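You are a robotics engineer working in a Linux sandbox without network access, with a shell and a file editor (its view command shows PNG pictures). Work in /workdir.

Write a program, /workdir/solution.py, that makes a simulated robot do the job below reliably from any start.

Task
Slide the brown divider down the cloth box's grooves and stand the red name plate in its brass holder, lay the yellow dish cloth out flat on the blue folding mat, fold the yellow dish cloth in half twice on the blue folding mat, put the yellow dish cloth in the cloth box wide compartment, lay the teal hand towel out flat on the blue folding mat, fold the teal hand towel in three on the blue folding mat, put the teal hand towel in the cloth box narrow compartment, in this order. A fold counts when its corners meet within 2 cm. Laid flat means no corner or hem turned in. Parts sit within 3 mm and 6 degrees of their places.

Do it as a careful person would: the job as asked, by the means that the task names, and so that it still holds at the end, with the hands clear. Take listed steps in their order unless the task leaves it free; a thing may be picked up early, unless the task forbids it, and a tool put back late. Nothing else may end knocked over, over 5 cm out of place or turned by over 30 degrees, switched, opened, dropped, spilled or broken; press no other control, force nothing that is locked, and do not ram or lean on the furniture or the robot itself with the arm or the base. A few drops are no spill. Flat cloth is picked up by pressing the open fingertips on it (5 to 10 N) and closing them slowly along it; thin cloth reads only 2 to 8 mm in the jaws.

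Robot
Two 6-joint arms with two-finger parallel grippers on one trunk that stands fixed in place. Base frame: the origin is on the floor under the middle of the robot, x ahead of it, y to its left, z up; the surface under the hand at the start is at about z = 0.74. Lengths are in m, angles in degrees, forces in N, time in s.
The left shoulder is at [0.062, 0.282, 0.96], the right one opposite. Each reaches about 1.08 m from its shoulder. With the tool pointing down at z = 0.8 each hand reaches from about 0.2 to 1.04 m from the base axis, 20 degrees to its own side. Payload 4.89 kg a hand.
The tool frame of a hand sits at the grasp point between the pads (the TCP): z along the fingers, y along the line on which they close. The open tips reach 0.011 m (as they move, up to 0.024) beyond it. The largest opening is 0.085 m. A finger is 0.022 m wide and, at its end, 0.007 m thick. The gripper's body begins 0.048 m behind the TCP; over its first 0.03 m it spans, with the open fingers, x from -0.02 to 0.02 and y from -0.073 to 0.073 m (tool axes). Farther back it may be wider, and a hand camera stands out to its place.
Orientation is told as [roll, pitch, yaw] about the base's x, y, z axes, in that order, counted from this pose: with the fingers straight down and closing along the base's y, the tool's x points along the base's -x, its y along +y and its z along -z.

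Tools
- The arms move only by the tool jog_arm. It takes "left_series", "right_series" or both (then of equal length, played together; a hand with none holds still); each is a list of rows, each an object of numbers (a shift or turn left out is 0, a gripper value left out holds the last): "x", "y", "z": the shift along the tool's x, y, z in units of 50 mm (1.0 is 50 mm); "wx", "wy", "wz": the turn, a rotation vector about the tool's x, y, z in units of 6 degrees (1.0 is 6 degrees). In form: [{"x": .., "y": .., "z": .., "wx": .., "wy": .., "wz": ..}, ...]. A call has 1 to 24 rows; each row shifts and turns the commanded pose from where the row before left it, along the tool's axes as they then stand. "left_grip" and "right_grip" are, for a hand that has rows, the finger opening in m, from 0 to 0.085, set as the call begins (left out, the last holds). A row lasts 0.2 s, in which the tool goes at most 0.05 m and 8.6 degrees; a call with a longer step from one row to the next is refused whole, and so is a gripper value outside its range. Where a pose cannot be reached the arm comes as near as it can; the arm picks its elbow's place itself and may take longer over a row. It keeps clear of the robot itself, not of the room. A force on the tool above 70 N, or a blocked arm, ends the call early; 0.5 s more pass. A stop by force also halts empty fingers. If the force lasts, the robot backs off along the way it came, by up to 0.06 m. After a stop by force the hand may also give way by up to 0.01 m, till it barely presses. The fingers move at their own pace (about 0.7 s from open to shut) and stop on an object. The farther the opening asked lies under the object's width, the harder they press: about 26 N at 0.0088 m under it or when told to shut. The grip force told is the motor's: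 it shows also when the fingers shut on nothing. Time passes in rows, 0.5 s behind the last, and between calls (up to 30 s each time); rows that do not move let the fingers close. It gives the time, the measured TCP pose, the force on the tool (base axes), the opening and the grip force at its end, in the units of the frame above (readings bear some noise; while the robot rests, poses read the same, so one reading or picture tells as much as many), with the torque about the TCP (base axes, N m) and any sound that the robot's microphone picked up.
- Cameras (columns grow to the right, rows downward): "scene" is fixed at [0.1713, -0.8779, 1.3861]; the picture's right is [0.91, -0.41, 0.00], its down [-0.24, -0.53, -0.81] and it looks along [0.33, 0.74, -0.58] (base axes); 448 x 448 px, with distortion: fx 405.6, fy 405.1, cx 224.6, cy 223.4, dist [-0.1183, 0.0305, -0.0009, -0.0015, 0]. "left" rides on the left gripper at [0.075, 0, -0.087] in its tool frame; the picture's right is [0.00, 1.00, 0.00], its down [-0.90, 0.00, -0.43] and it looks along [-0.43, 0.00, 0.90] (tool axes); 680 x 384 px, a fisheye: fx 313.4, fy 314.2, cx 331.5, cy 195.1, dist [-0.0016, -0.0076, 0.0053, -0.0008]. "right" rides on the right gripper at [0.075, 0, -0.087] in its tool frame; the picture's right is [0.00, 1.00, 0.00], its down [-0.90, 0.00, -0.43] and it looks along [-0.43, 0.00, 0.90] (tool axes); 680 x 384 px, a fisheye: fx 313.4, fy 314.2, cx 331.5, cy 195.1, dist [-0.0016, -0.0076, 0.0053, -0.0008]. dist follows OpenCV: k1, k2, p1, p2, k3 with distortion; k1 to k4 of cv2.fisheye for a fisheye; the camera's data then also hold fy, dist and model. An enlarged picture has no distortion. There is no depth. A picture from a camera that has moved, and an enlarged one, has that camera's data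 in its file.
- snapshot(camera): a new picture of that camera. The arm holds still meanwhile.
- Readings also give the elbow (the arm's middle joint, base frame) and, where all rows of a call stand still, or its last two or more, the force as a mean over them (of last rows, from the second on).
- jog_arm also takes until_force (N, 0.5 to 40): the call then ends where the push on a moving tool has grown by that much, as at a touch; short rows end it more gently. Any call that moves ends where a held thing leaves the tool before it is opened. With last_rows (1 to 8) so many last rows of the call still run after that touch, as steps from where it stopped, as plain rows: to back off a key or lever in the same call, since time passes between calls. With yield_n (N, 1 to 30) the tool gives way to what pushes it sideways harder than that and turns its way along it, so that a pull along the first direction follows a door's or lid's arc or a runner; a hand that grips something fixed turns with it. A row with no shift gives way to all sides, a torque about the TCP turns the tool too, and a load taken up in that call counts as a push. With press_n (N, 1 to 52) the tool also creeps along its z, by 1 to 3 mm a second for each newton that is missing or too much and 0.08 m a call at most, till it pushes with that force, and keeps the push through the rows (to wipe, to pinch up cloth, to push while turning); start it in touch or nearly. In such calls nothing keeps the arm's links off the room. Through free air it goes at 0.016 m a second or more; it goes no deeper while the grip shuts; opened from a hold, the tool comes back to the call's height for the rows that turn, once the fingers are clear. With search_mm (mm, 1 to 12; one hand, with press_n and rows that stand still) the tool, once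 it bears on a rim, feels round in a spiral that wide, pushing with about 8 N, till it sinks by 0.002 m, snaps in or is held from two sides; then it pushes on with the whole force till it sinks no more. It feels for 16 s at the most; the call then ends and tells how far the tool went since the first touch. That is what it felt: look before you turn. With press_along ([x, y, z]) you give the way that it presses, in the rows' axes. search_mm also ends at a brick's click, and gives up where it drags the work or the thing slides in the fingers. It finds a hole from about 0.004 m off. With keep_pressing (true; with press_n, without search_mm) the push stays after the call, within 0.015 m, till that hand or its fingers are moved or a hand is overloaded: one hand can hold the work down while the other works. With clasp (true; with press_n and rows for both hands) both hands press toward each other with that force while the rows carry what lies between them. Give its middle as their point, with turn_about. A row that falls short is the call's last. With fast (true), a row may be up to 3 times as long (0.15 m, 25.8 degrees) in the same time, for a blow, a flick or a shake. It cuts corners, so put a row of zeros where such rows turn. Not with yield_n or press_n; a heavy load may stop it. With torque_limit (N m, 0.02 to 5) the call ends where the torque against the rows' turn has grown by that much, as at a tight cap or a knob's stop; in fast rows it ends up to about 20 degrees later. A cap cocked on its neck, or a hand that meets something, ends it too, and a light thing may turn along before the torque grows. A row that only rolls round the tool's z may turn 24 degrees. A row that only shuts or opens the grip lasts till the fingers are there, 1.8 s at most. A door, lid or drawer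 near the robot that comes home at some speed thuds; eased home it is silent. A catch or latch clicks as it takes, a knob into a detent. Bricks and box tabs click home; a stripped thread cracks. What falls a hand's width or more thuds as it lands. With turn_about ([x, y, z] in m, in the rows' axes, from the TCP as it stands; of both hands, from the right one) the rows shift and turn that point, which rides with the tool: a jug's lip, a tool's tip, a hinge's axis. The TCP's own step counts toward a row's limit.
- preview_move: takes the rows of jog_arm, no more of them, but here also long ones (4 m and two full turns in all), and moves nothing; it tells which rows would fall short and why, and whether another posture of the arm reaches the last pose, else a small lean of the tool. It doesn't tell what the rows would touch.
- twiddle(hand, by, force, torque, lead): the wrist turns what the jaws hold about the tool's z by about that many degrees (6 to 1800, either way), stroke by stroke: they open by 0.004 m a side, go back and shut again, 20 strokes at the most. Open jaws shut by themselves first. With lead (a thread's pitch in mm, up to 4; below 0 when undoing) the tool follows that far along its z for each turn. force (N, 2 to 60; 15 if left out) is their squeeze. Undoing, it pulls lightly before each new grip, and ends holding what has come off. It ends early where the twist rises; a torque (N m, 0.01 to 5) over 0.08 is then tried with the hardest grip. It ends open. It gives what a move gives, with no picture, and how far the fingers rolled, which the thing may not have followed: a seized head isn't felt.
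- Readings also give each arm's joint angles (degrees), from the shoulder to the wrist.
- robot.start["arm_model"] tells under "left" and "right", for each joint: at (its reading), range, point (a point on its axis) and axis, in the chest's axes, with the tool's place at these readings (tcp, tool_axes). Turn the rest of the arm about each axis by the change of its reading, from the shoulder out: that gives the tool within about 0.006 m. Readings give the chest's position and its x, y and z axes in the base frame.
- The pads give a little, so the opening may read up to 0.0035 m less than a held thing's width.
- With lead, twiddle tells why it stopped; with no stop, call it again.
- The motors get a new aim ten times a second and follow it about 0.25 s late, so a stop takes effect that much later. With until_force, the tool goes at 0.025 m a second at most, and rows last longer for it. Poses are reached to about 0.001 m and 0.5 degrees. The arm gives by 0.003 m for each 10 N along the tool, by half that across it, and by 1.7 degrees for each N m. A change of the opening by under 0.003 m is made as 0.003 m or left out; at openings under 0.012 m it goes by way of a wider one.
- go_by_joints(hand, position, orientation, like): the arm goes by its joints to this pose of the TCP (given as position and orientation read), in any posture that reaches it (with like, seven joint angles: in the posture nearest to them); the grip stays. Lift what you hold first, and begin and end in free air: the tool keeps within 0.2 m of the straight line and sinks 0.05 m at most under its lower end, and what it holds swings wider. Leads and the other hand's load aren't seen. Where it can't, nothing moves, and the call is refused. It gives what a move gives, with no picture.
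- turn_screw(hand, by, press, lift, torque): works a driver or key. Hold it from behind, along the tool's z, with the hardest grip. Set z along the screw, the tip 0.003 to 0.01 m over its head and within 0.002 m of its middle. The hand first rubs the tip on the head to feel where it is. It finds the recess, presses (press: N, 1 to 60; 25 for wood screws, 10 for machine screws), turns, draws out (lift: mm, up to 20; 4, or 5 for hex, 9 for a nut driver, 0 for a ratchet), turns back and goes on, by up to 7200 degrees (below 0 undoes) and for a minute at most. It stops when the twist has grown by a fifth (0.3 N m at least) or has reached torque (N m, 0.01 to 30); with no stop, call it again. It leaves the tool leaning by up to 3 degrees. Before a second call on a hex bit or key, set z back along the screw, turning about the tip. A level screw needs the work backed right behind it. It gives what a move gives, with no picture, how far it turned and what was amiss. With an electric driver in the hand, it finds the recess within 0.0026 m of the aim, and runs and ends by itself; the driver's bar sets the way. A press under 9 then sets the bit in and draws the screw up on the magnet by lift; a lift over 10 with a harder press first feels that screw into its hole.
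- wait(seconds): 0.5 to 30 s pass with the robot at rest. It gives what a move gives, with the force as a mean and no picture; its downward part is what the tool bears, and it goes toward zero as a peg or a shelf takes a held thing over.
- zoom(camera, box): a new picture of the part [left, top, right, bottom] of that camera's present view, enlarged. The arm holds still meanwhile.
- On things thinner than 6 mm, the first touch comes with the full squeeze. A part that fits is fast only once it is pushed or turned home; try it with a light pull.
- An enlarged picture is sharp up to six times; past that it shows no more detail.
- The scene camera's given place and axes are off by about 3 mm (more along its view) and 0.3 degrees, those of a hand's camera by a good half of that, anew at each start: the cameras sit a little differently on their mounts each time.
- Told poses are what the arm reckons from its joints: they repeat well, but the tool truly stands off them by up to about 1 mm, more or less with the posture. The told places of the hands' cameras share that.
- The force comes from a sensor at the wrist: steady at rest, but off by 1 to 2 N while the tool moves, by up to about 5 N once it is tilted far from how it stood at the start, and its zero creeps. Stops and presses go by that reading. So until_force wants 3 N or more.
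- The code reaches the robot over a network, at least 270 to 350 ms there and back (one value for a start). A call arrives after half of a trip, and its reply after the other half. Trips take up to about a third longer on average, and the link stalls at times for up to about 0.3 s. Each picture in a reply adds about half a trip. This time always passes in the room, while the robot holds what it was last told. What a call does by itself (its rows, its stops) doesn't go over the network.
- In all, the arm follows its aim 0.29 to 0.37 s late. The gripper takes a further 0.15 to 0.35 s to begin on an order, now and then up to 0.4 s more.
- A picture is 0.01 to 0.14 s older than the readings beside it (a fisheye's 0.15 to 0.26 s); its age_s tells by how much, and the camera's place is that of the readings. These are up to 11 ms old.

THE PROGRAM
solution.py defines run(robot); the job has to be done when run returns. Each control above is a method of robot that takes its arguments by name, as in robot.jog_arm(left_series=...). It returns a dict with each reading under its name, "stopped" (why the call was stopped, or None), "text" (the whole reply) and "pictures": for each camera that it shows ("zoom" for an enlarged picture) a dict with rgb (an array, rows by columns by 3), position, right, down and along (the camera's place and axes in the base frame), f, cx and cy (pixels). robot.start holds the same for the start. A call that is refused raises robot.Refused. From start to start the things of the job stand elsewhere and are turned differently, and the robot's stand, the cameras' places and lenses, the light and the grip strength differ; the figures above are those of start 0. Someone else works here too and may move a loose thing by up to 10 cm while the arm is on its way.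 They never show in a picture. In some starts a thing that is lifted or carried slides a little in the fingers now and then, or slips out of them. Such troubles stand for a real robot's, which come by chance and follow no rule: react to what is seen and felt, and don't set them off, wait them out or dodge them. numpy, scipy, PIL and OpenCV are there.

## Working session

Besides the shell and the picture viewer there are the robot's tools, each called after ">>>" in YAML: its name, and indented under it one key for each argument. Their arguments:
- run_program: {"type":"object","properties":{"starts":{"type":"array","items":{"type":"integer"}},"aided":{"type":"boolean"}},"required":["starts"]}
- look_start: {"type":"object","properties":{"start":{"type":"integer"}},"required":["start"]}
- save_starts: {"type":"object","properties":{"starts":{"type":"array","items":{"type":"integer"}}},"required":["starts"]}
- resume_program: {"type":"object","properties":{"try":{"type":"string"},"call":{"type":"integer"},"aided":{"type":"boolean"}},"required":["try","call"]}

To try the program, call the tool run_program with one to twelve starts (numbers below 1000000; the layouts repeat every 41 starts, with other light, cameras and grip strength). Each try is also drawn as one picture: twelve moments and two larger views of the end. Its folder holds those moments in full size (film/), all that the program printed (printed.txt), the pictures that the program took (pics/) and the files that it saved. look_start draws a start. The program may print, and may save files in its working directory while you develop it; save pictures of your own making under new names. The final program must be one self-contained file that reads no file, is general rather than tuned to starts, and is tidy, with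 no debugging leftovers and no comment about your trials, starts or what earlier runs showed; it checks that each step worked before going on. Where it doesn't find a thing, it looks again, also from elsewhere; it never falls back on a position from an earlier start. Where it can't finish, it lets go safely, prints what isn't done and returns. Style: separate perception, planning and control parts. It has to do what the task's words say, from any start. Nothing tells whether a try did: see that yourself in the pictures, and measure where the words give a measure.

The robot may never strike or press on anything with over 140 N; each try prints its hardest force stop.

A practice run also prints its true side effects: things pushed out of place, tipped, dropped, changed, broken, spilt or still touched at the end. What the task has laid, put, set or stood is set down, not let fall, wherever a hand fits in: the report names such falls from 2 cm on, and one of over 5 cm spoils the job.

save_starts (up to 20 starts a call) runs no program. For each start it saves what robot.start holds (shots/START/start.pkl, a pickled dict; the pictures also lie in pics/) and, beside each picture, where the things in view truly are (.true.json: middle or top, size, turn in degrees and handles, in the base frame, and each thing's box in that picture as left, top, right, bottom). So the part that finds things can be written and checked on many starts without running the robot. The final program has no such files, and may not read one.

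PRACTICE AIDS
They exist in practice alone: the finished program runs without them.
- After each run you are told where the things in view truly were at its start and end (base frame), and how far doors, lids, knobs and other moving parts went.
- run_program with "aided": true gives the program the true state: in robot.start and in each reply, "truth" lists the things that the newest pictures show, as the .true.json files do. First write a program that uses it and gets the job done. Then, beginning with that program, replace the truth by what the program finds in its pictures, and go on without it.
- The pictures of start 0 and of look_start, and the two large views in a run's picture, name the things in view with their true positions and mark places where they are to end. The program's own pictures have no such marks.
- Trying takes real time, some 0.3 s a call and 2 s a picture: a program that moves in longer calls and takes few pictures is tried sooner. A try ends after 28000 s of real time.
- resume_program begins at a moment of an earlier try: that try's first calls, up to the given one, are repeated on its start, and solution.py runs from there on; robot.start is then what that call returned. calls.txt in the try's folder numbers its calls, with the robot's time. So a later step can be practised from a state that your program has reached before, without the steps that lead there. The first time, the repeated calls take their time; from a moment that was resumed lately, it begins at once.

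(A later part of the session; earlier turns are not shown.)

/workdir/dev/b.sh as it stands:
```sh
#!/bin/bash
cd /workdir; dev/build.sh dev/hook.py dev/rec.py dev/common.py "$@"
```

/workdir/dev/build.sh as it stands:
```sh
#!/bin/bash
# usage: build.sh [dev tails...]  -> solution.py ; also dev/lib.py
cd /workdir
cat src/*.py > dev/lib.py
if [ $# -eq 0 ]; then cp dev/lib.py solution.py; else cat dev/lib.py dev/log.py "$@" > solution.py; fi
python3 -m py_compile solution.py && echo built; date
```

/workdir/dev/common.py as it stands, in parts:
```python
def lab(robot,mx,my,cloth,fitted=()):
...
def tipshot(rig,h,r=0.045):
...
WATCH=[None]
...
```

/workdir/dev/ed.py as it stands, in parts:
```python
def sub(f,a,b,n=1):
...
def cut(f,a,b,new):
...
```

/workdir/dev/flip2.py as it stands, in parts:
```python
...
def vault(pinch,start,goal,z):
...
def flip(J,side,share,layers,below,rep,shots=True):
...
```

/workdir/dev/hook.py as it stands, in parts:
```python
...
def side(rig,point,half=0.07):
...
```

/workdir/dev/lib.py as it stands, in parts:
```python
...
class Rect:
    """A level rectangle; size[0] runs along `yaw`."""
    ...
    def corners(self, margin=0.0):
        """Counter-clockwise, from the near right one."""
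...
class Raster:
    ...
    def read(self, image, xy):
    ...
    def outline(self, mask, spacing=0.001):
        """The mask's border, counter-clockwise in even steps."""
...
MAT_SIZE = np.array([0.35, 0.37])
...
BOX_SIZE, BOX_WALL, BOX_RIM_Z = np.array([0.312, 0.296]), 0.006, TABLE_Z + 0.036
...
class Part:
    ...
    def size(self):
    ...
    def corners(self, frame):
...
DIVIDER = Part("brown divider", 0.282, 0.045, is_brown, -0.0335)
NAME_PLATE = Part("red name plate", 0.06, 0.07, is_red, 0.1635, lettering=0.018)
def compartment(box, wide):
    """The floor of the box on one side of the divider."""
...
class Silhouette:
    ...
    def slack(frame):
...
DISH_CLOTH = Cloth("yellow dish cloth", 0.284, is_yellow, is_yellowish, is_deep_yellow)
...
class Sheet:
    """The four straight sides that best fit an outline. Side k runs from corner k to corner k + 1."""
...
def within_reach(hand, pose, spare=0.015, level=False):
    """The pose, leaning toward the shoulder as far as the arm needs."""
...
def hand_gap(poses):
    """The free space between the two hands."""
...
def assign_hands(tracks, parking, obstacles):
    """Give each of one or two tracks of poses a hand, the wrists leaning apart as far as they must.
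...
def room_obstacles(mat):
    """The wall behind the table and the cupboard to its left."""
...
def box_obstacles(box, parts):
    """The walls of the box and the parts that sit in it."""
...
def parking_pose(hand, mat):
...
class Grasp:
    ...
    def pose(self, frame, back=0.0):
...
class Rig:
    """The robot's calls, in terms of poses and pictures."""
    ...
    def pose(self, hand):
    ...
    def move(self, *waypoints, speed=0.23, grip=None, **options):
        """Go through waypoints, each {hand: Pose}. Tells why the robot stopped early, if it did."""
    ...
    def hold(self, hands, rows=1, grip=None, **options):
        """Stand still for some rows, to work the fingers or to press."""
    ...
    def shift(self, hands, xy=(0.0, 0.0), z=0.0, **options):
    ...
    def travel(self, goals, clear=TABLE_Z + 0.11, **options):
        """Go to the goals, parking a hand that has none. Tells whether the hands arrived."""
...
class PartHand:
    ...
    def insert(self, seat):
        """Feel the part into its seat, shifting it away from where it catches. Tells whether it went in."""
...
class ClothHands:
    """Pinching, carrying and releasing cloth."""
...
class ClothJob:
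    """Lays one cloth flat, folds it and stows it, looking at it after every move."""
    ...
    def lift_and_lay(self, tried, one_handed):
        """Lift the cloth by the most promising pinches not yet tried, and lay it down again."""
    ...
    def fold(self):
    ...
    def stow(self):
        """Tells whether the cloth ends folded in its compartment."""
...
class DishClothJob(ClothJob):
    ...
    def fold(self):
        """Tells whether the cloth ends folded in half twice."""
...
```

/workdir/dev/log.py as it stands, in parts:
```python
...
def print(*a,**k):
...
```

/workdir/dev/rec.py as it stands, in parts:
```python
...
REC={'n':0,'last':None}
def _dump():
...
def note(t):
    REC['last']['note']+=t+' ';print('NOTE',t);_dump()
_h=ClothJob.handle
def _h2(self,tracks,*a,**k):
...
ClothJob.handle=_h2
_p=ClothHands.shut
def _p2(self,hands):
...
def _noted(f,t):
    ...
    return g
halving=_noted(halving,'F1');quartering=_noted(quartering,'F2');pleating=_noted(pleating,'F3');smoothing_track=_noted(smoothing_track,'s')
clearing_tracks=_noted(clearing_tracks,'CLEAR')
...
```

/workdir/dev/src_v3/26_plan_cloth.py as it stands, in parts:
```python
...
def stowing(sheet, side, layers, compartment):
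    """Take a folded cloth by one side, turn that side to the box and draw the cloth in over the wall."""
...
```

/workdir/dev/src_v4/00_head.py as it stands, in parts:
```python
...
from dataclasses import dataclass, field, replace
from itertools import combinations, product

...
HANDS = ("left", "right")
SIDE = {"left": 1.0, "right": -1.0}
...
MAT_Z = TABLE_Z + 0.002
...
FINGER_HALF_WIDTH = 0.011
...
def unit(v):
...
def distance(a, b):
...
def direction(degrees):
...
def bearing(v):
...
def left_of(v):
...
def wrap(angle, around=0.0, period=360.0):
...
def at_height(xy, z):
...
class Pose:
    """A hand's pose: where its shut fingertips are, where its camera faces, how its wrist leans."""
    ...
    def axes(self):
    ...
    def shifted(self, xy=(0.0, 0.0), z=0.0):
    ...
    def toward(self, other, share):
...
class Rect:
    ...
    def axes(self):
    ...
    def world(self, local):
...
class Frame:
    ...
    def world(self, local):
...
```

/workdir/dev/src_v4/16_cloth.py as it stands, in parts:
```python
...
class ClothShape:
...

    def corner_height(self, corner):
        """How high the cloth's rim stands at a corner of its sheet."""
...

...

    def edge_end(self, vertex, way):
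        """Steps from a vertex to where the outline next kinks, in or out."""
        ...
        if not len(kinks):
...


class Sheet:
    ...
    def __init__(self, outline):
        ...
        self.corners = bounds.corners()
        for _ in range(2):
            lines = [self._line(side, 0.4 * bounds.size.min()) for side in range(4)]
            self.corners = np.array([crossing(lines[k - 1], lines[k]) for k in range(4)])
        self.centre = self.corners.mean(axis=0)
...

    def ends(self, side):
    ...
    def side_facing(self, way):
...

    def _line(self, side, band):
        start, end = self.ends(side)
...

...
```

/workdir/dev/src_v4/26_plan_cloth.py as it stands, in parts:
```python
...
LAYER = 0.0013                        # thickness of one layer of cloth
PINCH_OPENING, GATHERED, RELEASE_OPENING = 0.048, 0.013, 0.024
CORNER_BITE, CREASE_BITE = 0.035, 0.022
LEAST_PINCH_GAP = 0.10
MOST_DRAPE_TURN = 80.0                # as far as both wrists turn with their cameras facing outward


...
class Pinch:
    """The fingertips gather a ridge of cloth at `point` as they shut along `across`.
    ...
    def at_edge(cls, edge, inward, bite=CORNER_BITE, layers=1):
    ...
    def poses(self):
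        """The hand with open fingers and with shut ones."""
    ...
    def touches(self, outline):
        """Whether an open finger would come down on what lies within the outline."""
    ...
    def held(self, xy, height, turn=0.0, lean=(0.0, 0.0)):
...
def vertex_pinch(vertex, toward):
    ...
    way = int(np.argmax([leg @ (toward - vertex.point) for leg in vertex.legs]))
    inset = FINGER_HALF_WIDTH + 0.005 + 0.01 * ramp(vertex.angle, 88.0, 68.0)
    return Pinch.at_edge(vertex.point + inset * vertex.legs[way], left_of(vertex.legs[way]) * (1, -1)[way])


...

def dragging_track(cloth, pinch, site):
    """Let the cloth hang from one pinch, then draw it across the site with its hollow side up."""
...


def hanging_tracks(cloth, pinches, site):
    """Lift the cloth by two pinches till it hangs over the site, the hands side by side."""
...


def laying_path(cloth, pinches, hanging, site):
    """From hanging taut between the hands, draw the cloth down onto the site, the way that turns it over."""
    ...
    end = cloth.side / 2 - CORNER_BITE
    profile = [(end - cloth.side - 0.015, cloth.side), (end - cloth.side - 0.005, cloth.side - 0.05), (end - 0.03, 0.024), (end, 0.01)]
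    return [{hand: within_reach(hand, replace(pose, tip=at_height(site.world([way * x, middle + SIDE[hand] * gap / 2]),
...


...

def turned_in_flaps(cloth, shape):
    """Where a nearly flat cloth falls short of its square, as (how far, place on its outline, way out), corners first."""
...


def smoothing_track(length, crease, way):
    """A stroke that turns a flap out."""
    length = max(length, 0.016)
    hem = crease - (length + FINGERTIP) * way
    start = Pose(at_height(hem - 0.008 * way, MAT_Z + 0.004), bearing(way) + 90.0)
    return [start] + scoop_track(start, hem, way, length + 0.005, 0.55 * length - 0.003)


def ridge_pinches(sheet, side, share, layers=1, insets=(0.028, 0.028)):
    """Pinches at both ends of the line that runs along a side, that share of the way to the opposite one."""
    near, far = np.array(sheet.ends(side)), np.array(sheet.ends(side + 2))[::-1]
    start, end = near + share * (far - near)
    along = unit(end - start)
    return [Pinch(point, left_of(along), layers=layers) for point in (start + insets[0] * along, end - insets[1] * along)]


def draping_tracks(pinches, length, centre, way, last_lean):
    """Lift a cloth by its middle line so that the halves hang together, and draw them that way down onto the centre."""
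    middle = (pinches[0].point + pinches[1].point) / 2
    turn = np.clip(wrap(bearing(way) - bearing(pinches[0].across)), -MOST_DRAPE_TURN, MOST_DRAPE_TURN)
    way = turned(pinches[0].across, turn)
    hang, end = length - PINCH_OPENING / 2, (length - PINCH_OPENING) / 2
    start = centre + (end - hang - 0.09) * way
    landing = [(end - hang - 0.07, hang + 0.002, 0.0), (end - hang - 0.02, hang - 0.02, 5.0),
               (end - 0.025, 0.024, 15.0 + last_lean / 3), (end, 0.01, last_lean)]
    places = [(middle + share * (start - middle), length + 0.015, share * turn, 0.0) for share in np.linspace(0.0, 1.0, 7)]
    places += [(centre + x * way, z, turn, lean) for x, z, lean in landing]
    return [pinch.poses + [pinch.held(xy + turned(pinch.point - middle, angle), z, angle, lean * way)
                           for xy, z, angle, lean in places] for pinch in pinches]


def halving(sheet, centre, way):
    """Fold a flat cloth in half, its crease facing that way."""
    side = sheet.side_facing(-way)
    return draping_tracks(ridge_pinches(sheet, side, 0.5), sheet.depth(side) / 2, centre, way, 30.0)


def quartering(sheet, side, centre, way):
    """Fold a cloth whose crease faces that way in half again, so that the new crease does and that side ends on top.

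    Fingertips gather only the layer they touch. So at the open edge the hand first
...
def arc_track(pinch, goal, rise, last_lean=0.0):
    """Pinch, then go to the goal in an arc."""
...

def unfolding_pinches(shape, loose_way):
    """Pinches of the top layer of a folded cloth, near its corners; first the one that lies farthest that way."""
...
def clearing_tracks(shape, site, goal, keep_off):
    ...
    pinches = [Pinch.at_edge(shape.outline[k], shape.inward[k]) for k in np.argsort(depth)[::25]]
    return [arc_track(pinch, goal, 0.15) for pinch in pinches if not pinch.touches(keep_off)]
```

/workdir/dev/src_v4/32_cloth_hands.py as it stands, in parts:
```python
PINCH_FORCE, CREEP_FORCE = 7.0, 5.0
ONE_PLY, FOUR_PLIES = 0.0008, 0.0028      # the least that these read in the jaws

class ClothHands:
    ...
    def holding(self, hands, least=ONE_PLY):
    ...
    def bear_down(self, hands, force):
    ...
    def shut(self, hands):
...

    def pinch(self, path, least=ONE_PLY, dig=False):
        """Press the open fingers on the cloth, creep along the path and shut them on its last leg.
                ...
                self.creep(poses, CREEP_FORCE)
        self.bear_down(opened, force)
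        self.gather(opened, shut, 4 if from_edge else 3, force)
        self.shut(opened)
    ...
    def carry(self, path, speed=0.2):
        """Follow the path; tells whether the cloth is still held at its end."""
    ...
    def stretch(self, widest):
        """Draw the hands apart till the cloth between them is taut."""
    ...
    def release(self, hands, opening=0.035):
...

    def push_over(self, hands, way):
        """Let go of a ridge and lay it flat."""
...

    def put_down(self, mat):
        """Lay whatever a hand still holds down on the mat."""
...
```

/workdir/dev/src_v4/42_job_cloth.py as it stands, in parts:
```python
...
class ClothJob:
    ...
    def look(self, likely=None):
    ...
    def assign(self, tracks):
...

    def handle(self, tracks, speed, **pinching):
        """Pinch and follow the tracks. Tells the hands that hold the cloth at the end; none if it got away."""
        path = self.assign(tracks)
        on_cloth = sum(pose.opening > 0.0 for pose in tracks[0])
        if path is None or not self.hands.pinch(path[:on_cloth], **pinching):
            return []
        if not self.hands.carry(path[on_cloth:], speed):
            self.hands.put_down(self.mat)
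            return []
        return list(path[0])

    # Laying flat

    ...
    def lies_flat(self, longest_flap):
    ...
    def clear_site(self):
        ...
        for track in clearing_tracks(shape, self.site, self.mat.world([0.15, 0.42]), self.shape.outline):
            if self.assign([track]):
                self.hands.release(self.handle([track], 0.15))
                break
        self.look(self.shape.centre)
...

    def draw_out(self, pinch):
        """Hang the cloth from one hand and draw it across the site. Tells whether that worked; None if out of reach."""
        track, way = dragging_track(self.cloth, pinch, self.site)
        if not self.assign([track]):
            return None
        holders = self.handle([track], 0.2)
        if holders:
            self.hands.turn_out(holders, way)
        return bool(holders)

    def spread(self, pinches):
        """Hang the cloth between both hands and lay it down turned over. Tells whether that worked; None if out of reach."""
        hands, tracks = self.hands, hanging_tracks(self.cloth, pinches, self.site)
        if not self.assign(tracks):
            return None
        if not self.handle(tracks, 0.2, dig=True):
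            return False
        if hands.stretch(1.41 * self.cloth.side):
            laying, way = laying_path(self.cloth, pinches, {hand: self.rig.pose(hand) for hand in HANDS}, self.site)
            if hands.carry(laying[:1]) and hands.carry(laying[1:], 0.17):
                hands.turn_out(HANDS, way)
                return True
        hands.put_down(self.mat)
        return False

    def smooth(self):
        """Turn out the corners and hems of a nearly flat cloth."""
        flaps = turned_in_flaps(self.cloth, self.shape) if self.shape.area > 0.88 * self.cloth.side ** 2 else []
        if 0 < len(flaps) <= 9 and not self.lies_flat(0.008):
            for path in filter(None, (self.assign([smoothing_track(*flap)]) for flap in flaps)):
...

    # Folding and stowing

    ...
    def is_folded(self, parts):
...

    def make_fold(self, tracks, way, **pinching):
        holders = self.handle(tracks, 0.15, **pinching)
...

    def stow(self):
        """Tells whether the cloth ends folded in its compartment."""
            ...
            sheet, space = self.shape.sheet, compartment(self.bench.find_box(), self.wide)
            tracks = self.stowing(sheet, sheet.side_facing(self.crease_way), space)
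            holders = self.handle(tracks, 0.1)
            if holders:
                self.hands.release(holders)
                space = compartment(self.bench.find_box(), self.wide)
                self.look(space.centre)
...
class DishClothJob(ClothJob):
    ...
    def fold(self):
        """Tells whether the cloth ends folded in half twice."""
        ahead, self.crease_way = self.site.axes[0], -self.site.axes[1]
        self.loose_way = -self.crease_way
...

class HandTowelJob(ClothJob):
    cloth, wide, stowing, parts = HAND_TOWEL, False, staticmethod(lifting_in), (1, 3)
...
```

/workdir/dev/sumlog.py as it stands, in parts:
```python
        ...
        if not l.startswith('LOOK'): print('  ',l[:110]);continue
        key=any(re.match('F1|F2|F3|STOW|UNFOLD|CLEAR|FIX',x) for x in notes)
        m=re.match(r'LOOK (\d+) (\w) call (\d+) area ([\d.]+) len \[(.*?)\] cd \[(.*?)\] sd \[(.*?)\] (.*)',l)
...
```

```bash
cd /workdir && python3 - <<'E'
import sys;sys.path.insert(0,'dev')
from ed import *
P='26_plan_cloth.py'
sub(P,'''PINCH_OPENING, GATHERED, RELEASE_OPENING = 0.048, 0.013, 0.024
CORNER_BITE, CREASE_BITE = 0.035, 0.022
LEAST_PINCH_GAP = 0.10
MOST_DRAPE_TURN = 80.0                # as far as both wrists turn with their cameras facing outward
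''','''PINCH_OPENING, CLASP_OPENING, GATHERED = 0.048, 0.046, 0.013
CORNER_BITE, CREASE_BITE = 0.035, 0.022
CORNER_INSET = FINGER_HALF_WIDTH + 0.005
CURL = 0.018                          # so much of a pinched hem stands up once it is let go
CLASPED = 0.011                       # so much of a clasped hem is in the jaws
LAYING_LEAN = 25.0
LEAST_PINCH_GAP = 0.10
''')
sub(P,"inset = FINGER_HALF_WIDTH + 0.005 + 0.01","inset = CORNER_INSET + 0.01")
cut(P,'def dragging_track','def hanging_tracks','''def vault(pose, xy, z, lean=(0.0, 0.0)):
    """From the pose to a place, over a hump that keeps the held cloth slack."""
    goal = Pose(at_height(xy, z), pose.yaw, pose.lean + lean)
    return [pose.toward(goal, share).shifted(z=0.3 * distance(pose.tip[:2], xy)) for share in (0.36, 0.64)] + [goal]


def uncurling_track(pose, way, back, goal):
    """Clasp the hem that stands up at the pose, take it back till it is bent the other way, and lay it on the goal."""
    clasp = [replace(pose, opening=CLASP_OPENING), replace(pose.shifted(z=0.001), opening=GATHERED)]
    bent = vault(pose, pose.tip[:2] - back * way, MAT_Z + 0.01)
    return clasp + bent + vault(bent[-1], goal - CLASPED * way, pose.tip[2] + 0.007, LAYING_LEAN * way)


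def landing_track(pose, way, back=0.1, onward=0.0):
    """Set a pinched hem down at the pose, then take the curl out of it and lay it that much farther on."""
    hem = pose.tip[:2] + CORNER_BITE * way
    return [pose] + uncurling_track(pose.shifted((CORNER_BITE - CURL - 0.002) * way, -0.002), way, back, hem + onward * way)


def dragging_track(cloth, pinch, site):
    """Let the cloth hang from one pinch, then draw it across the site with its hollow side up."""
    turn = wrap(site.yaw - 90.0 - bearing(pinch.across), period=180.0)
    way = direction(bearing(pinch.across) + turn)
    places = [(-0.19, 1.27 * cloth.side), (-0.19, 1.1 * cloth.side), (0.08, 0.03), (0.11, 0.005)]
    *drawn, last = (pinch.held(site.world([-0.03, 0.0]) + along * way, height, turn) for along, height in places)
    return pinch.poses + [pinch.held(pinch.point, 0.18)] + drawn + landing_track(last, way)


''')
cut(P,'    profile = [(end - cloth.side - 0.015','def turned_in_flaps','''    profile = [(end - cloth.side - 0.015, cloth.side), (end - cloth.side - 0.005, cloth.side - 0.05), (end - 0.03, 0.024), (end, 0.005)]
    tracks = []
    for hand in HANDS:
        *drawn, last = (replace(hanging[hand], tip=at_height(site.world([way * x, middle + SIDE[hand] * gap / 2]), MAT_Z + z),
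                                opening=0.0) for x, z in profile)
        tracks.append([within_reach(hand, pose, spare=0.008) for pose in drawn + landing_track(last, way * site.axes[0])])
    return [dict(zip(HANDS, poses)) for poses in zip(*tracks)]


''')
cut(P,'def smoothing_track','def unfolding_pinches','''def smoothing_track(length, crease, way):
    """Lay down a flap that stands up at the cloth's edge."""
    border = crease + length * way
    return uncurling_track(Pose(at_height(border - max(length, CURL) * way, MAT_Z + 0.0025), bearing(way) + 90.0), way, 0.09, border)


def flipping(shape, side, layers, short=0.0, onward=0.025):
    """Take a side by its corners and lay it over the cloth, so much short of the opposite side."""
    sheet, tracks = shape.sheet, []
    for sign in (-1, 1):
        hem, far = (sheet.edge(k, end * (sheet.lengths[k % 4] / 2 - CORNER_INSET)) for k, end in ((side, sign), (side + 2, -sign)))
        pinch, way = Pinch.at_edge(hem, sheet.inward(side), layers=layers), unit(far - hem)
        landing = far - (short + onward + CORNER_BITE) * way
        ground = max(layers * LAYER, shape.height_near(landing + CURL * way) - 0.003)
        *over, last = vault(pinch.held(pinch.point, layers * LAYER), landing, MAT_Z + ground + layers * LAYER + 0.003)
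        tracks.append(pinch.poses + over + landing_track(last, way, distance(hem, landing) - 0.01, onward))
    return tracks


def drawing_in(sheet, side, space):
    """Take a folded cloth by its crease, and draw it round and in over the box's wall, trailing behind the hand."""
    pinch = Pinch.at_edge(sheet.edge(side), sheet.inward(side), CREASE_BITE, 4)
    wall = space.size[1] / 2
    places = [(xy, 0.03) for xy in np.linspace(pinch.point, space.world([0.0, wall + 0.15]), 4)]
    places += [(space.world([0.0, y]), z) for y, z in ((wall + 0.09, 0.04), (wall + 0.03, 0.06), (wall - 0.03, 0.06),
                                                       (-0.055, 0.035), (-0.085, 0.02), (-0.082, 0.016))]
    track, tail = pinch.poses, pinch.point + 0.06 * pinch.across
    for xy, z in places:
        tail = xy + 0.06 * unit(tail - xy)
        track.append(pinch.held(xy, z, wrap(bearing(tail - xy) - bearing(pinch.across))))
    return [track]


def lifting_in(sheet, side, space):
    """Take a folded strip by the crease along a long side, lift it over the wall and lay it down."""
    offsets = (-0.07, 0.07)
    pinches = [Pinch.at_edge(sheet.edge(side, offset), sheet.inward(side), CREASE_BITE, 3) for offset in offsets]
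    turn = wrap(space.yaw - bearing(pinches[0].across), period=180.0)
    way = -direction(bearing(pinches[0].across) + turn)
    places = ((-0.035, 0.125), (-0.035, 0.062), (-0.005, 0.042), (0.012, 0.022))
    return [pinch.poses + [pinch.held(pinch.point + 0.02 * pinch.across, 0.125)]
            + [pinch.held(space.centre + offset * left_of(way) + x * way, z, turn) for x, z in places]
            for pinch, offset in zip(pinches, offsets)]


''')
sub(P,'''    return [arc_track(pinch, goal, 0.15) for pinch in pinches if not pinch.touches(keep_off)]''',
'''    return [pinch.poses + [pinch.held(pinch.point, 0.1), pinch.held((pinch.point + goal) / 2, 0.15), pinch.held(goal, 0.012)]
            for pinch in pinches if not pinch.touches(keep_off)]''')

C='16_cloth.py'
cut(C,'    def corner_height','    def edge_end','''    def height_near(self, xy):
        return float(np.percentile(self.raster.read(self.heights, xy + 0.008 * direction(np.arange(0.0, 360.0, 30.0)).T), 75))

''')
sub(C,'''    def _line(self, side, band):''','''    def edge(self, side, offset=0.0):
        """Where the outline runs at a side, that far along from the side's middle."""
        middle, inward = np.mean(self.ends(side), axis=0), self.inward(side)
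        aside = np.abs((self.outline - middle) @ left_of(inward) + offset)
        beside = self.outline[aside < aside.min() + 0.006]
        return middle - offset * left_of(inward) + np.min((beside - middle) @ inward) * inward

    def _line(self, side, band):''')

H='32_cloth_hands.py'
cut(H,'    def pinch(self, path','        self.bear_down(opened, force)\n','''    def pinch(self, opened, shut, least=ONE_PLY, dig=False):
        """Press the open fingers on the cloth and shut them slowly along it.

        Tells whether each hand holds at least that much; if not, the cloth is spread out again.
        With `dig`, a hand that stays empty beside a full one tries once more, farther in.
        """
        if not self.rig.travel({hand: pose.shifted(z=0.005) for hand, pose in opened.items()},
                               grip={hand: pose.opening for hand, pose in opened.items()}):
            return False
        from_edge = any(distance(opened[hand].tip, shut[hand].tip) > 0.005 for hand in opened)
        force = CREEP_FORCE if from_edge else PINCH_FORCE
''')
cut(H,'    def push_over','    def put_down','''    def lay(self, path, speed):
        """Carry the cloth along the path and let go where it opens the fingers or ends. Tells whether it got there."""
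        carried = list(takewhile(lambda poses: not any(pose.opening for pose in poses.values()), path))
        if not self.carry(carried, speed):
            return False
        self.release(path[0], 0.03)
        if len(carried) < len(path):
            self.uncurl(*path[len(carried):])
        return True

    def uncurl(self, opened, shut, *path):
        """Shut the hovering fingers on a standing hem, take it along the path and slip off it."""
        rig, hands = self.rig, list(opened)
        rig.move(opened, speed=0.04, grip=CLASP_OPENING)
        rig.move(shut, grip=(CLASP_OPENING + GATHERED) / 2)
        rig.hold(hands, grip=GATHERED)
        self.shut(hands)
        if any(self.holding([hand]) for hand in hands):
            self.carry(path, 0.15)
        self.slip_off(hands, unit((path[-1][hands[0]].tip - path[-2][hands[0]].tip)[:2]))

    def slip_off(self, hands, way):
        self.release(hands, 0.016)
        self.rig.shift(hands, 0.02 * way, 0.012, speed=0.06)

''')
sub('00_head.py','from itertools import combinations, product','from itertools import combinations, product, takewhile')

J='42_job_cloth.py'
cut(J,'    def handle(self','    # Laying flat','''    def handle(self, tracks, speed, **pinching):
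        """Pinch the cloth, follow the tracks and let go. Tells whether that worked; None if out of reach."""
        path = self.assign(tracks)
        if path is None:
            return None
        if self.hands.pinch(*path[:2], **pinching) and self.hands.lay(path[2:], speed):
            return True
        self.hands.put_down(self.mat)
        return False

''')
sub(J,'''            if self.assign([track]):
                self.hands.release(self.handle([track], 0.15))
                break''','''            if self.handle([track], 0.15) is not None:
                break''')
cut(J,'    def draw_out','    # Folding and stowing','''    def draw_out(self, pinch):
        return self.handle([dragging_track(self.cloth, pinch, self.site)], 0.2)

    def spread(self, pinches):
        """Hang the cloth between both hands and lay it down turned over. Tells whether that worked; None if out of reach."""
        hands, path = self.hands, self.assign(hanging_tracks(self.cloth, pinches, self.site))
        if path is None:
            return None
        if hands.pinch(*path[:2], dig=True) and hands.carry(path[2:]) and hands.stretch(1.41 * self.cloth.side):
            laying = laying_path(self.cloth, pinches, {hand: self.rig.pose(hand) for hand in HANDS}, self.site)
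            if hands.carry(laying[:1]) and hands.lay(laying[1:], 0.17):
                return True
        hands.put_down(self.mat)
        return False

    def smooth(self):
        """Lay down the corners and hems that stand up on a nearly flat cloth."""
        tried = []
        while len(tried) < 3 and self.shape.area > 0.9 * self.cloth.side ** 2 and not self.lies_flat(0.008):
            flaps = [flap for flap in turned_in_flaps(self.cloth, self.shape)
                     if flap[0] < 0.03 and all(distance(flap[1], place) > 0.07 for place in tried)]
            path = flaps and self.assign([smoothing_track(*flaps[0])])
            if not path or not self.rig.travel(path[0], grip=CLASP_OPENING):
                return
            tried.append(flaps[0][1])
            self.hands.uncurl(*path)
            self.look()

''')
cut(J,'    def make_fold','    def stow','''    def flip(self, facing, layers=1, **placing):
        """Lay the side that faces that way over the cloth."""
        self.handle(flipping(self.shape, self.shape.sheet.side_facing(facing), layers, **placing), 0.15)
        self.crease_way = facing
        self.look()

''')
sub(J,'''            tracks = self.stowing(sheet, sheet.side_facing(self.crease_way), space)
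            holders = self.handle(tracks, 0.1)
            if holders:
                self.hands.release(holders)
''','''            if self.handle(self.stowing(sheet, sheet.side_facing(self.crease_way), space), 0.1, least=TWO_PLIES):
''')
cut(J,'''        ahead, self.crease_way = self.site.axes[0]''','class HandTowelJob','''        ahead, left = self.site.axes
        self.loose_way = left - ahead
        for _ in range(2):
            if self.lies_flat(0.013):
                self.flip(-left)
        for _ in range(2):
            if self.is_folded((1, 2)):
                self.flip(ahead, layers=2)
        return self.is_folded(self.parts)


''')
cut(J,'''        for _ in range(2):
            if self.lies_flat(0.013):
                tracks, way = pleating''',None,'''        ahead = self.site.axes[0]
        for _ in range(2):
            if self.lies_flat(0.013):
                self.flip(ahead, short=self.cloth.side / 3 + 0.007, onward=-0.02)
        for _ in range(2):
            if self.is_folded((1, 1.5)):
                self.flip(-ahead, short=0.002, onward=0.008)
        return self.is_folded(self.parts)
''')
sub(H,'ONE_PLY, FOUR_PLIES = 0.0008, 0.0028      # the least','ONE_PLY, TWO_PLIES = 0.0008, 0.002        # the least')
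E
cat src/32_cloth_hands.py | sed -n 1,60p; cat dev/log.py; dev/build.sh
```

```text
PINCH_FORCE, CREEP_FORCE = 7.0, 5.0
ONE_PLY, TWO_PLIES = 0.0008, 0.002        # the least that these read in the jaws


class ClothHands:
    """Pinching, carrying and releasing cloth."""

    def __init__(self, rig):
        self.rig = rig

    def holding(self, hands, least=ONE_PLY):
        return all(least < self.rig.opening(hand) < 0.02 for hand in hands)

    def bear_down(self, hands, force):
        for rows in (5, 3, 3, 3):
            self.rig.hold(hands, rows=rows, press_n=force)
            if all(self.rig.force(hand)[2] > 0.6 * force for hand in hands):
                return

    def creep(self, poses, force, **options):
        """Go to the poses without ceasing to press on the cloth."""
        rig = self.rig
        rig.move({hand: pose.at(rig.pose(hand).tip[2]) for hand, pose in poses.items()}, speed=0.02, press_n=force, **options)

    def gather(self, start, end, steps, force):
        """Work the pressing fingers from one pose and opening to the other."""
        for share in np.linspace(0.0, 1.0, steps + 1)[1:]:
            self.creep({hand: pose.toward(end[hand], share) for hand, pose in start.items()}, force,
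                       grip={hand: pose.opening + share * (end[hand].opening - pose.opening) for hand, pose in start.items()})

    def shut(self, hands):
        if self.rig.hold(hands, grip=0.0):
            self.rig.shift(hands, z=0.002, grip=0.0)

    def pinch(self, opened, shut, least=ONE_PLY, dig=False):
        """Press the open fingers on the cloth and shut them slowly along it.

        Tells whether each hand holds at least that much; if not, the cloth is spread out again.
        With `dig`, a hand that stays empty beside a full one tries once more, farther in.
        """
        if not self.rig.travel({hand: pose.shifted(z=0.005) for hand, pose in opened.items()},
                               grip={hand: pose.opening for hand, pose in opened.items()}):
            return False
        from_edge = any(distance(opened[hand].tip, shut[hand].tip) > 0.005 for hand in opened)
        force = CREEP_FORCE if from_edge else PINCH_FORCE
        self.bear_down(opened, force)
        self.gather(opened, shut, 4 if from_edge else 3, force)
        self.shut(opened)
        empty = [hand for hand in opened if not self.holding([hand])]
        if dig and len(empty) == 1 and len(opened) == 2:
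            self.dig(empty[0], opened[empty[0]], shut[empty[0]])
        if self.holding(opened, least):
            return True
        self.gather(shut, opened, 2, CREEP_FORCE)
        return False

    def dig(self, hand, opened, shut):
        rig = self.rig
import builtins as _b
_LOG=open('log.txt','w')
def print(*a,**k):
    _b.print(*a,file=_LOG,flush=True)
built
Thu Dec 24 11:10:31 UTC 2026
```

```bash
cd /workdir && cat dev/keys.py; head -c 400 dev/_keys.py; echo; grep -l "_keys\|KEYS" dev/t*.py; cat dev/feas3.py | head -40; cat dev/t20.py | head -30
```

```text
import sys,pickle
st=[int(a) for a in sys.argv[1:]]
open('/workdir/dev/_keys.py','w').write('KEYS=%r\n'%{round(pickle.load(open(f'/workdir/shots/{s}/start.pkl','rb'))['left_position'][0]*1e4):k for k,s in enumerate(st)})
KEYS={6817: 0, 6940: 1, 5455: 2, 5631: 3, 6761: 4, 6715: 5, 5854: 6, 5525: 7, 5273: 8, 5011: 9}
NDROP=7;SEED=1

dev/t16.py
dev/t17.py
dev/t19.py
dev/t20.py
import sys;sys.path.insert(0,'/workdir/dev')
from lib import *
exec(open('/workdir/dev/flip2.py').read())
def sh(c,size,yaw=0):
    k=Rect(np.array(c),np.array(size),yaw).corners()
    return Sheet(np.concatenate([np.linspace(a,b,200)[:-1] for a,b in zip(k,np.roll(k,-1,0))]))
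for mx,my in ((0.52,-0.13),(0.52,0.02),(0.57,0.07),(0.57,-0.13),(0.62,-0.13),(0.67,-0.13),(0.67,-0.08),(0.67,0.02)):
    mat=Rect(np.array([mx,my]),MAT_SIZE,0.0);box=Rect(mat.world([0.0075,-0.35]),BOX_SIZE,0.0)
    obs=room_obstacles(mat)+box_obstacles(box,[DIVIDER,NAME_PLATE]);park={h:parking_pose(h,mat) for h in HANDS}
    site=Rect(mat.world([0,-0.01]),np.full(2,.284),0.0);c=site.centre;out=[]
    def A(n,t):
        p=assign_hands([x+y for x,y in zip(*t)],park,obs)
        out.append(n+':'+('NONE' if p is None else ','.join('%s%.0f/%.0f'%(h[0],np.linalg.norm(p[0][h].lean),max(np.linalg.norm(q[h].lean) for q in p)) for h in sorted(p[0]))+'g%.0f'%(1000*min(min(hand_gap(q),.099) for q in p))))
    for n,w in (('+x',(1,0)),('-x',(-1,0)),('+y',(0,1))):
        s=sh(c,[.284,.284]);A('F1'+n,flipping(s,s.side_facing(-np.array(w)),1.0,1,1))
    for w in (1,-1):
      for yaw in (-6,6):
        s=sh(c+[w*0.073,0],[.138,.284],yaw);A('F2y@%d'%w,flipping(s,s.side_facing([0,-1]),1.0,2,2))
    print(mx,my,*out)
# rigid parts with one deliberate drop each
DROP={}
_c=PartJob.carry
def _c2(self,hand,goal):
    s=DROP.pop(self.part.name,None)
    if s is None: return _c(self,hand,goal)
    lifted,over=carrying_frames(self.part,hand.held_frame(),goal,self.rig.obstacles)
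    hand.carry(lifted,0.1);hand.carry(Frame(lifted.centre+s[0]*(over.centre-lifted.centre),lifted.axes).moved(turn=(0,s[1],0)));print('DROP',s);hand.let_go();self.likely=hand.held_frame().centre[:2]
    return False
PartJob.carry=_c2
@guarded
def run(robot):
    rig=Rig(robot);bench=Bench(rig);bench.survey()
    key=KEYS.get(round(robot.start['left_position'][0]*1e4),0)
    for k,part in enumerate((DIVIDER,NAME_PLATE)):
        if key<NDROP: DROP[part.name]=([0.05,0.15,0.3,0.4,0.5,0.6,0.7,0.8,0.9,0.96,0.985,1.0][(key+SEED+5*k)%12],[0,20,-20][(key+k+SEED)%3])
        try: PartJob(bench,part).fit();print('DONE',part.name);_b.print('DONE',NCALL[0])
        except StepFailed as e: print('FAILED',e);_b.print(e)
    rig.travel({})
```

```bash
cd /workdir && python3 - <<'E'
import sys;sys.path.insert(0,'dev')
from ed import *
sub('32_cloth_hands.py','self.rig.opening(hand) < 0.02 for','self.rig.opening(hand) < GATHERED - 0.001 for')
s=open('dev/rec.py').read()
i=s.index('_h=ClothJob.handle');j=s.index('_p=ClothHands.shut')
s=s[:i]+'''_h=ClothHands.pinch
def _h2(self,opened,shut,*a,**k):
    for p in shut.values(): REC['last']['pinches'].append((p.tip[:2],direction(p.yaw)))
    _dump();r=_h(self,opened,shut,*a,**k)
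    if not r: note('!PINCH')
    return r
ClothHands.pinch=_h2
_hh=ClothJob.handle
def _hh2(self,*a,**k):
    r=_hh(self,*a,**k)
    if r is None and 'NOPATH' not in REC['last']['note']: note('!NOPATH')
    return r
ClothJob.handle=_hh2
_cc=ClothHands.carry
def _cc2(self,*a,**k):
    r=_cc(self,*a,**k)
    if not r: note('!LOST')
    return r
ClothHands.carry=_cc2
'''+s[j:]
s=s.replace("halving=_noted(halving,'F1');quartering=_noted(quartering,'F2');pleating=_noted(pleating,'F3');smoothing_track=_noted(smoothing_track,'s')","flipping=_noted(flipping,'FLIP');smoothing_track=_noted(smoothing_track,'s')")
open('dev/rec.py','w').write(s)
s=open('dev/sumlog.py').read().replace("F1|F2|F3|","F1|F2|F3|FLIP|");open('dev/sumlog.py','w').write(s)
E
dev/build.sh
cat > dev/feas4.py <<'E'
import sys;sys.path.insert(0,'/workdir/dev')
from lib import *
class S:
    def __init__(s,c,size,yaw=0):
        k=Rect(np.array(c),np.array(size),yaw).corners()
        s.sheet=Sheet(np.concatenate([np.linspace(a,b,200)[:-1] for a,b in zip(k,np.roll(k,-1,0))]))
    def height_near(s,xy): return 0.003
X,Y=np.eye(2)
for mx,my in ((0.52,-0.13),(0.52,0.02),(0.57,0.07),(0.57,-0.13),(0.62,-0.13),(0.67,-0.13),(0.67,-0.08),(0.67,0.02)):
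    mat=Rect(np.array([mx,my]),MAT_SIZE,0.0);box=Rect(mat.world([0.0075,-0.35]),BOX_SIZE,0.0)
    obs=room_obstacles(mat)+box_obstacles(box,[DIVIDER,NAME_PLATE]);park={h:parking_pose(h,mat) for h in HANDS}
    c=mat.world([0,-0.018]);out=[]
    def A(n,t):
        p=assign_hands(t,park,obs)
        out.append(n+':'+('NONE' if p is None else ','.join('%s%.0f/%.0f'%(h[0],np.linalg.norm(p[0][h].lean),max(np.linalg.norm(q[h].lean) for q in p)) for h in sorted(p[0]))+'g%.0f'%(1000*min(min(hand_gap(q),.099) for q in p))))
    A('F1',flipping(S(c,[.284,.284]),0,1))
    A('F2',flipping(S(c+0.073*Y,[.284,.138]),1,2))
    A('ST',drawing_in(S(c+0.073*(Y-X),[.138,.138]).sheet,1,compartment(box,True)))
    A('TA',flipping(S(c,[.245,.245]),1,1,0.089,-0.02))
    A('TB',flipping(S(c-0.041*X,[.162,.245]),3,1,0.002,0.008))
    A('TS',lifting_in(S(c,[.076,.245]).sheet,3,compartment(box,False)))
    print(mx,my,*out)
E
python3 dev/feas4.py
```

```text
built
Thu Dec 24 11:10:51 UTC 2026
0.52 -0.13 F1:l1/25,r1/25g70 F2:l2/25,r2/25g24 ST:r5/8g99 TA:l1/25,r1/25g99 TB:l1/25,r1/25g99 TS:l7/9,r7/9g47
0.52 0.02 F1:l1/25,r1/25g68 F2:l2/25,r2/25g24 ST:r5/8g99 TA:l1/25,r1/25g99 TB:l1/25,r1/25g99 TS:l4/6,r4/6g46
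0.57 0.07 F1:l1/25,r1/25g67 F2:l2/25,r2/25g24 ST:r5/8g99 TA:l1/25,r1/25g99 TB:l1/25,r1/25g99 TS:l4/6,r4/6g58
0.57 -0.13 F1:l1/25,r1/25g67 F2:l2/25,r2/25g24 ST:r5/8g99 TA:l1/25,r1/25g99 TB:l1/25,r1/25g99 TS:l7/11,r7/9g54
0.62 -0.13 F1:l1/25,r1/25g67 F2:l2/25,r2/25g24 ST:r5/8g99 TA:l1/25,r1/25g99 TB:l1/25,r1/25g99 TS:l4/16,r4/6g36
0.67 -0.13 F1:l1/25,r1/25g67 F2:l2/25,r2/25g24 ST:r5/8g99 TA:l1/25,r1/25g99 TB:l1/25,r1/25g99 TS:l4/22,r4/6g54
0.67 -0.08 F1:l1/25,r1/23g66 F2:l2/25,r2/25g24 ST:r5/8g99 TA:l1/25,r1/25g99 TB:l1/25,r1/25g99 TS:l4/13,r4/6g41
0.67 0.02 F1:l1/25,r1/25g68 F2:l2/25,r2/25g24 ST:r5/8g99 TA:l1/25,r1/25g99 TB:l1/25,r1/25g99 TS:l4/6,r4/6g55
```

```bash
cd /workdir && cat > dev/shots.py <<'E'
# extra pictures at the clasps and after the folds
SHOT=[False]
_fl=ClothJob.flip
def _fl2(self,*a,**k):
    SHOT[0]=True;_fl(self,*a,**k);SHOT[0]=False;side(self.rig,at_height(self.shape.centre,0.75),0.15)
ClothJob.flip=_fl2
_mv=Rig.move
def _mv2(self,*w,**k):
    r=_mv(self,*w,**k)
    if SHOT[0] and k.get('grip')==CLASP_OPENING:
        for h in sorted(w[0]): tipshot(self,h)
    return r
Rig.move=_mv2
E
cat > dev/t37.py <<'E'
@guarded
def run(robot):
    J=lab(robot,0.52,-0.08,DISH_CLOTH);rig=J.rig;WATCH[0]='yellow'
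    J.look();J.lift_and_lay([],False);J.look();J.smooth()
    _b.print(J.fold() and J.stow())
    side(rig,at_height(J.shape.centre,0.75),0.13)
E
dev/b.sh dev/shots.py dev/t37.py
```

```text
built
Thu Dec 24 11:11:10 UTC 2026
```

>>> resume_program:
  try: "runs/031_start7"
  call: 83
  aided: true

```text
start 7: the program ran to its end; ended at 290 s after 73 calls; force stops 0; side effects: none; picture: runs/067_start7/film.png
truly, at the start (base frame, m): brown divider middle [0.764, -0.137, 0.768], turned -82.0 degrees; red name plate middle [0.823, -0.129, 0.781], turned -82.0 degrees; yellow dish cloth middle [0.465, 0.197, 0.76], its own corners [[0.442, 0.217, 0.741], [0.45, 0.134, 0.741], [0.519, 0.186, 0.741], [0.449, 0.303, 0.741]], 25% lying open; blue folding mat top [0.52, -0.08, 0.742], turned -90.0 degrees; cloth box wide compartment top [0.587, -0.43, 0.746], turned -90.0 degrees; teal hand towel middle [0.685, 0.207, 0.754], its own corners [[0.764, 0.254, 0.779], [0.758, 0.172, 0.741], [0.714, 0.081, 0.743], [0.553, 0.208, 0.741]], 45% lying open; cloth box narrow compartment top [0.433, -0.43, 0.746], turned -90.0 degrees; cloth box middle [0.535, -0.43, 0.758], turned -90.0 degrees; slotted rest middle [0.794, -0.133, 0.749], turned -82.0 degrees
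truly, at the end (base frame, m): brown divider middle [0.764, -0.137, 0.768], turned -82.0 degrees; red name plate middle [0.823, -0.129, 0.781], turned -82.0 degrees; yellow dish cloth middle [0.537, -0.07, 0.745], its own corners [[0.665, -0.225, 0.743], [0.381, -0.185, 0.744], [0.416, 0.089, 0.743], [0.66, -0.012, 0.743]], 89% lying open; blue folding mat top [0.52, -0.08, 0.742], turned -90.0 degrees; cloth box wide compartment top [0.587, -0.43, 0.746], turned -90.0 degrees; teal hand towel middle [0.685, 0.207, 0.754], its own corners [[0.764, 0.254, 0.779], [0.758, 0.172, 0.741], [0.714, 0.081, 0.743], [0.553, 0.209, 0.743]], 45% lying open; cloth box narrow compartment top [0.433, -0.43, 0.746], turned -90.0 degrees; slotted rest middle [0.794, -0.133, 0.749], turned -82.0 degrees
False
```

```bash
cd /workdir && dev/show.sh 5 360 0.19; cat dev/cl.py; python3 dev/cl.py runs/067_start7/log.txt 10 73
```

```text
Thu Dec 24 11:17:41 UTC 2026
runs/067_start7
LOOK 0 y call 10 area 0.999 len [283. 285. 281. 286.] cd [-1.  1.  2.  2.] sd [1. 1. 1. 1.] ([[0.386, -0.241, 0.753], [0.669, -0.238, 0.743], [0.669, 0.048, 0.743], [0.387, 0.043, 0.753]], 1.0, 0.754)
NOTE l4.8/r1.6
NOTE l0.0/r0.0
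LOOK 1 y call 39 area 0.955 len [291. 282. 254. 288.] cd [3. 6. 3. 2.] sd [3. 2. 2. 1.] ([[0.642, -0.231, 0.743], [0.356, -0.197, 0.744], [0.4, 0.088, 0.743], [0.656, 0.045, 0.75]], 0.96, 0.756)
NOTE s
NOTE l6.4
LOOK 2 y call 55 area 0.963 len [286. 286. 255. 287.] cd [ 3.  6. -2.  2.] sd [4. 6. 1. 1.] ([[0.644, -0.227, 0.743], [0.362, -0.188, 0.744], [0.41, 0.095, 0.743], [0.676, 0.046, 0.743]], 0.96, 0.757)
NOTE s
NOTE l2.4
LOOK 3 y call 71 area 0.886 len [289. 262. 253. 280.] cd [ 1.  5. 26.  5.] sd [ 1. 11. 15.  1.] ([[0.665, -0.225, 0.743], [0.381, -0.185, 0.744], [0.416, 0.089, 0.743], [0.66, -0.012, 0.743]], 0.89, 0.763)
import sys,re
# corner log: python3 dev/cl.py log first last
a,b=int(sys.argv[2]),int(sys.argv[3]);n=0;last=''
for l in open(sys.argv[1]):
    m=re.match(r'\s+#(\d+) jog (\d+) rows real \S+ clock (\S+) (\{.*?\}) (.*)',l)
    if m:
        n=int(m[1]);s='#%d'%n+('P' if 'press' in m[4] else '')
        for h in re.findall(r"\('[lr]'.*?\], [-0-9.e]+, [-0-9.e]+, [-0-9.e]+\)",m[5]):
            h=eval(h)
            if h[1][2]<0.9: s+=' %s %.0f %.0f %.1f F%.0f o%.1f'%(h[0],h[1][0]*1000,h[1][1]*1000,h[1][2]*1000-742,h[4][2],h[5]*1000)
    elif a<=n<=b:
        if l.startswith('   C'):
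            if l!=last and ' o' in s: print(s,'|',l[5:].strip())
            last=l
        elif not l.startswith('LOOK'): print(l.rstrip()[:150])
#11 l 398 25 7.1 F1 o42.9 r 399 -225 6.1 F1 o43.5 | 386,-241,11 669,-238,1 669,48,1 387,43,11
#16P l 403 25 -0.3 F6 o36.0 r 403 -225 -0.5 F7 o36.0 | 387,-241,11 669,-238,1 669,48,1 387,43,11
#17P l 406 25 0.4 F7 o28.5 r 407 -225 0.4 F8 o25.9 | 397,-240,15 669,-238,1 669,48,1 393,43,14
#18P l 410 25 0.9 F6 o18.4 r 410 -225 0.7 F6 o20.0 | 408,-240,14 669,-238,1 669,48,1 405,43,14
#19P l 416 25 1.2 F7 o12.8 r 416 -225 1.1 F4 o12.5 | 420,-239,12 669,-238,1 669,48,1 412,43,14
#20 l 416 23 2.7 F7 o4.8 r 417 -225 1.1 F4 o1.6 | 417,-240,12 669,-238,1 667,49,1 414,41,15
NOTE l4.8/r1.6
#24 l 628 28 6.3 F5 o1.9 r 627 -223 5.0 F0 o1.6 | 628,-238,16 356,-197,2 400,88,1 628,45,19
#25 l 628 27 7.1 F1 o30.1 r 627 -223 5.3 F0 o29.6 | 640,-230,13 356,-197,2 400,88,1 618,44,18
#26 l 642 27 1.6 F1 o46.1 r 642 -223 3.4 F1 o45.6 | 642,-231,1 356,-197,2 400,88,1 624,42,16
#27 l 642 28 4.7 F0 o30.1 r 642 -224 3.5 F1 o29.6 | 642,-231,1 356,-197,2 400,88,1 635,43,15
#28 l 642 28 4.6 F0 o12.8 r 642 -224 3.5 F1 o12.8 | 642,-231,1 356,-197,2 400,88,1 652,46,6
#29 l 642 28 4.7 F-0 o0.0 r 642 -224 3.5 F1 o0.0 | 642,-231,1 356,-197,2 400,88,1 652,47,2
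NOTE l0.0/r0.0
#30 l 642 28 4.6 F0 o16.0 r 642 -224 3.5 F1 o16.0 | 642,-231,1 356,-197,2 400,88,1 651,47,5
#31 l 662 28 17.0 F0 o16.0 r 662 -224 15.9 F1 o16.0 | 642,-231,1 356,-197,2 400,88,1 656,45,8
NOTE s
#40 l 652 32 2.8 F4 o46.1 | 642,-231,1 356,-197,2 400,88,1 651,35,14
#41 l 654 34 2.8 F6 o46.4 | 642,-231,1 356,-197,2 400,88,1 652,37,14
#42 l 654 34 2.3 F2 o29.1 | 644,-226,1 357,-197,2 400,88,1 659,37,13
#43 l 654 34 2.4 F2 o11.5 | 644,-225,1 357,-197,2 400,88,1 659,40,11
#44 l 654 34 2.1 F3 o6.4 | 643,-225,1 358,-197,2 400,88,1 657,40,11
NOTE l6.4
#45 l 668 35 9.3 F-0 o6.1 | 644,-227,1 362,-188,2 410,95,1 674,42,16
#46 l 668 36 9.2 F-0 o16.0 | 644,-227,1 362,-188,2 410,95,1 678,42,14
#47 l 687 37 22.0 F-0 o16.0 | 644,-227,1 362,-188,2 410,95,1 676,46,1
NOTE s
#59 l 648 -66 3.8 F0 o13.1 | 646,-230,1 362,-188,2 410,95,1 676,46,1
#60 l 648 -66 3.5 F2 o2.4 | 653,-228,1 372,-187,2 411,92,1 676,46,1
NOTE l2.4
#61 l 658 -65 10.0 F-1 o2.4 | 665,-225,1 381,-185,2 416,89,1 659,-12,1
#62 l 658 -64 9.7 F-0 o16.3 | 665,-225,1 381,-185,2 416,89,1 660,-12,1
```

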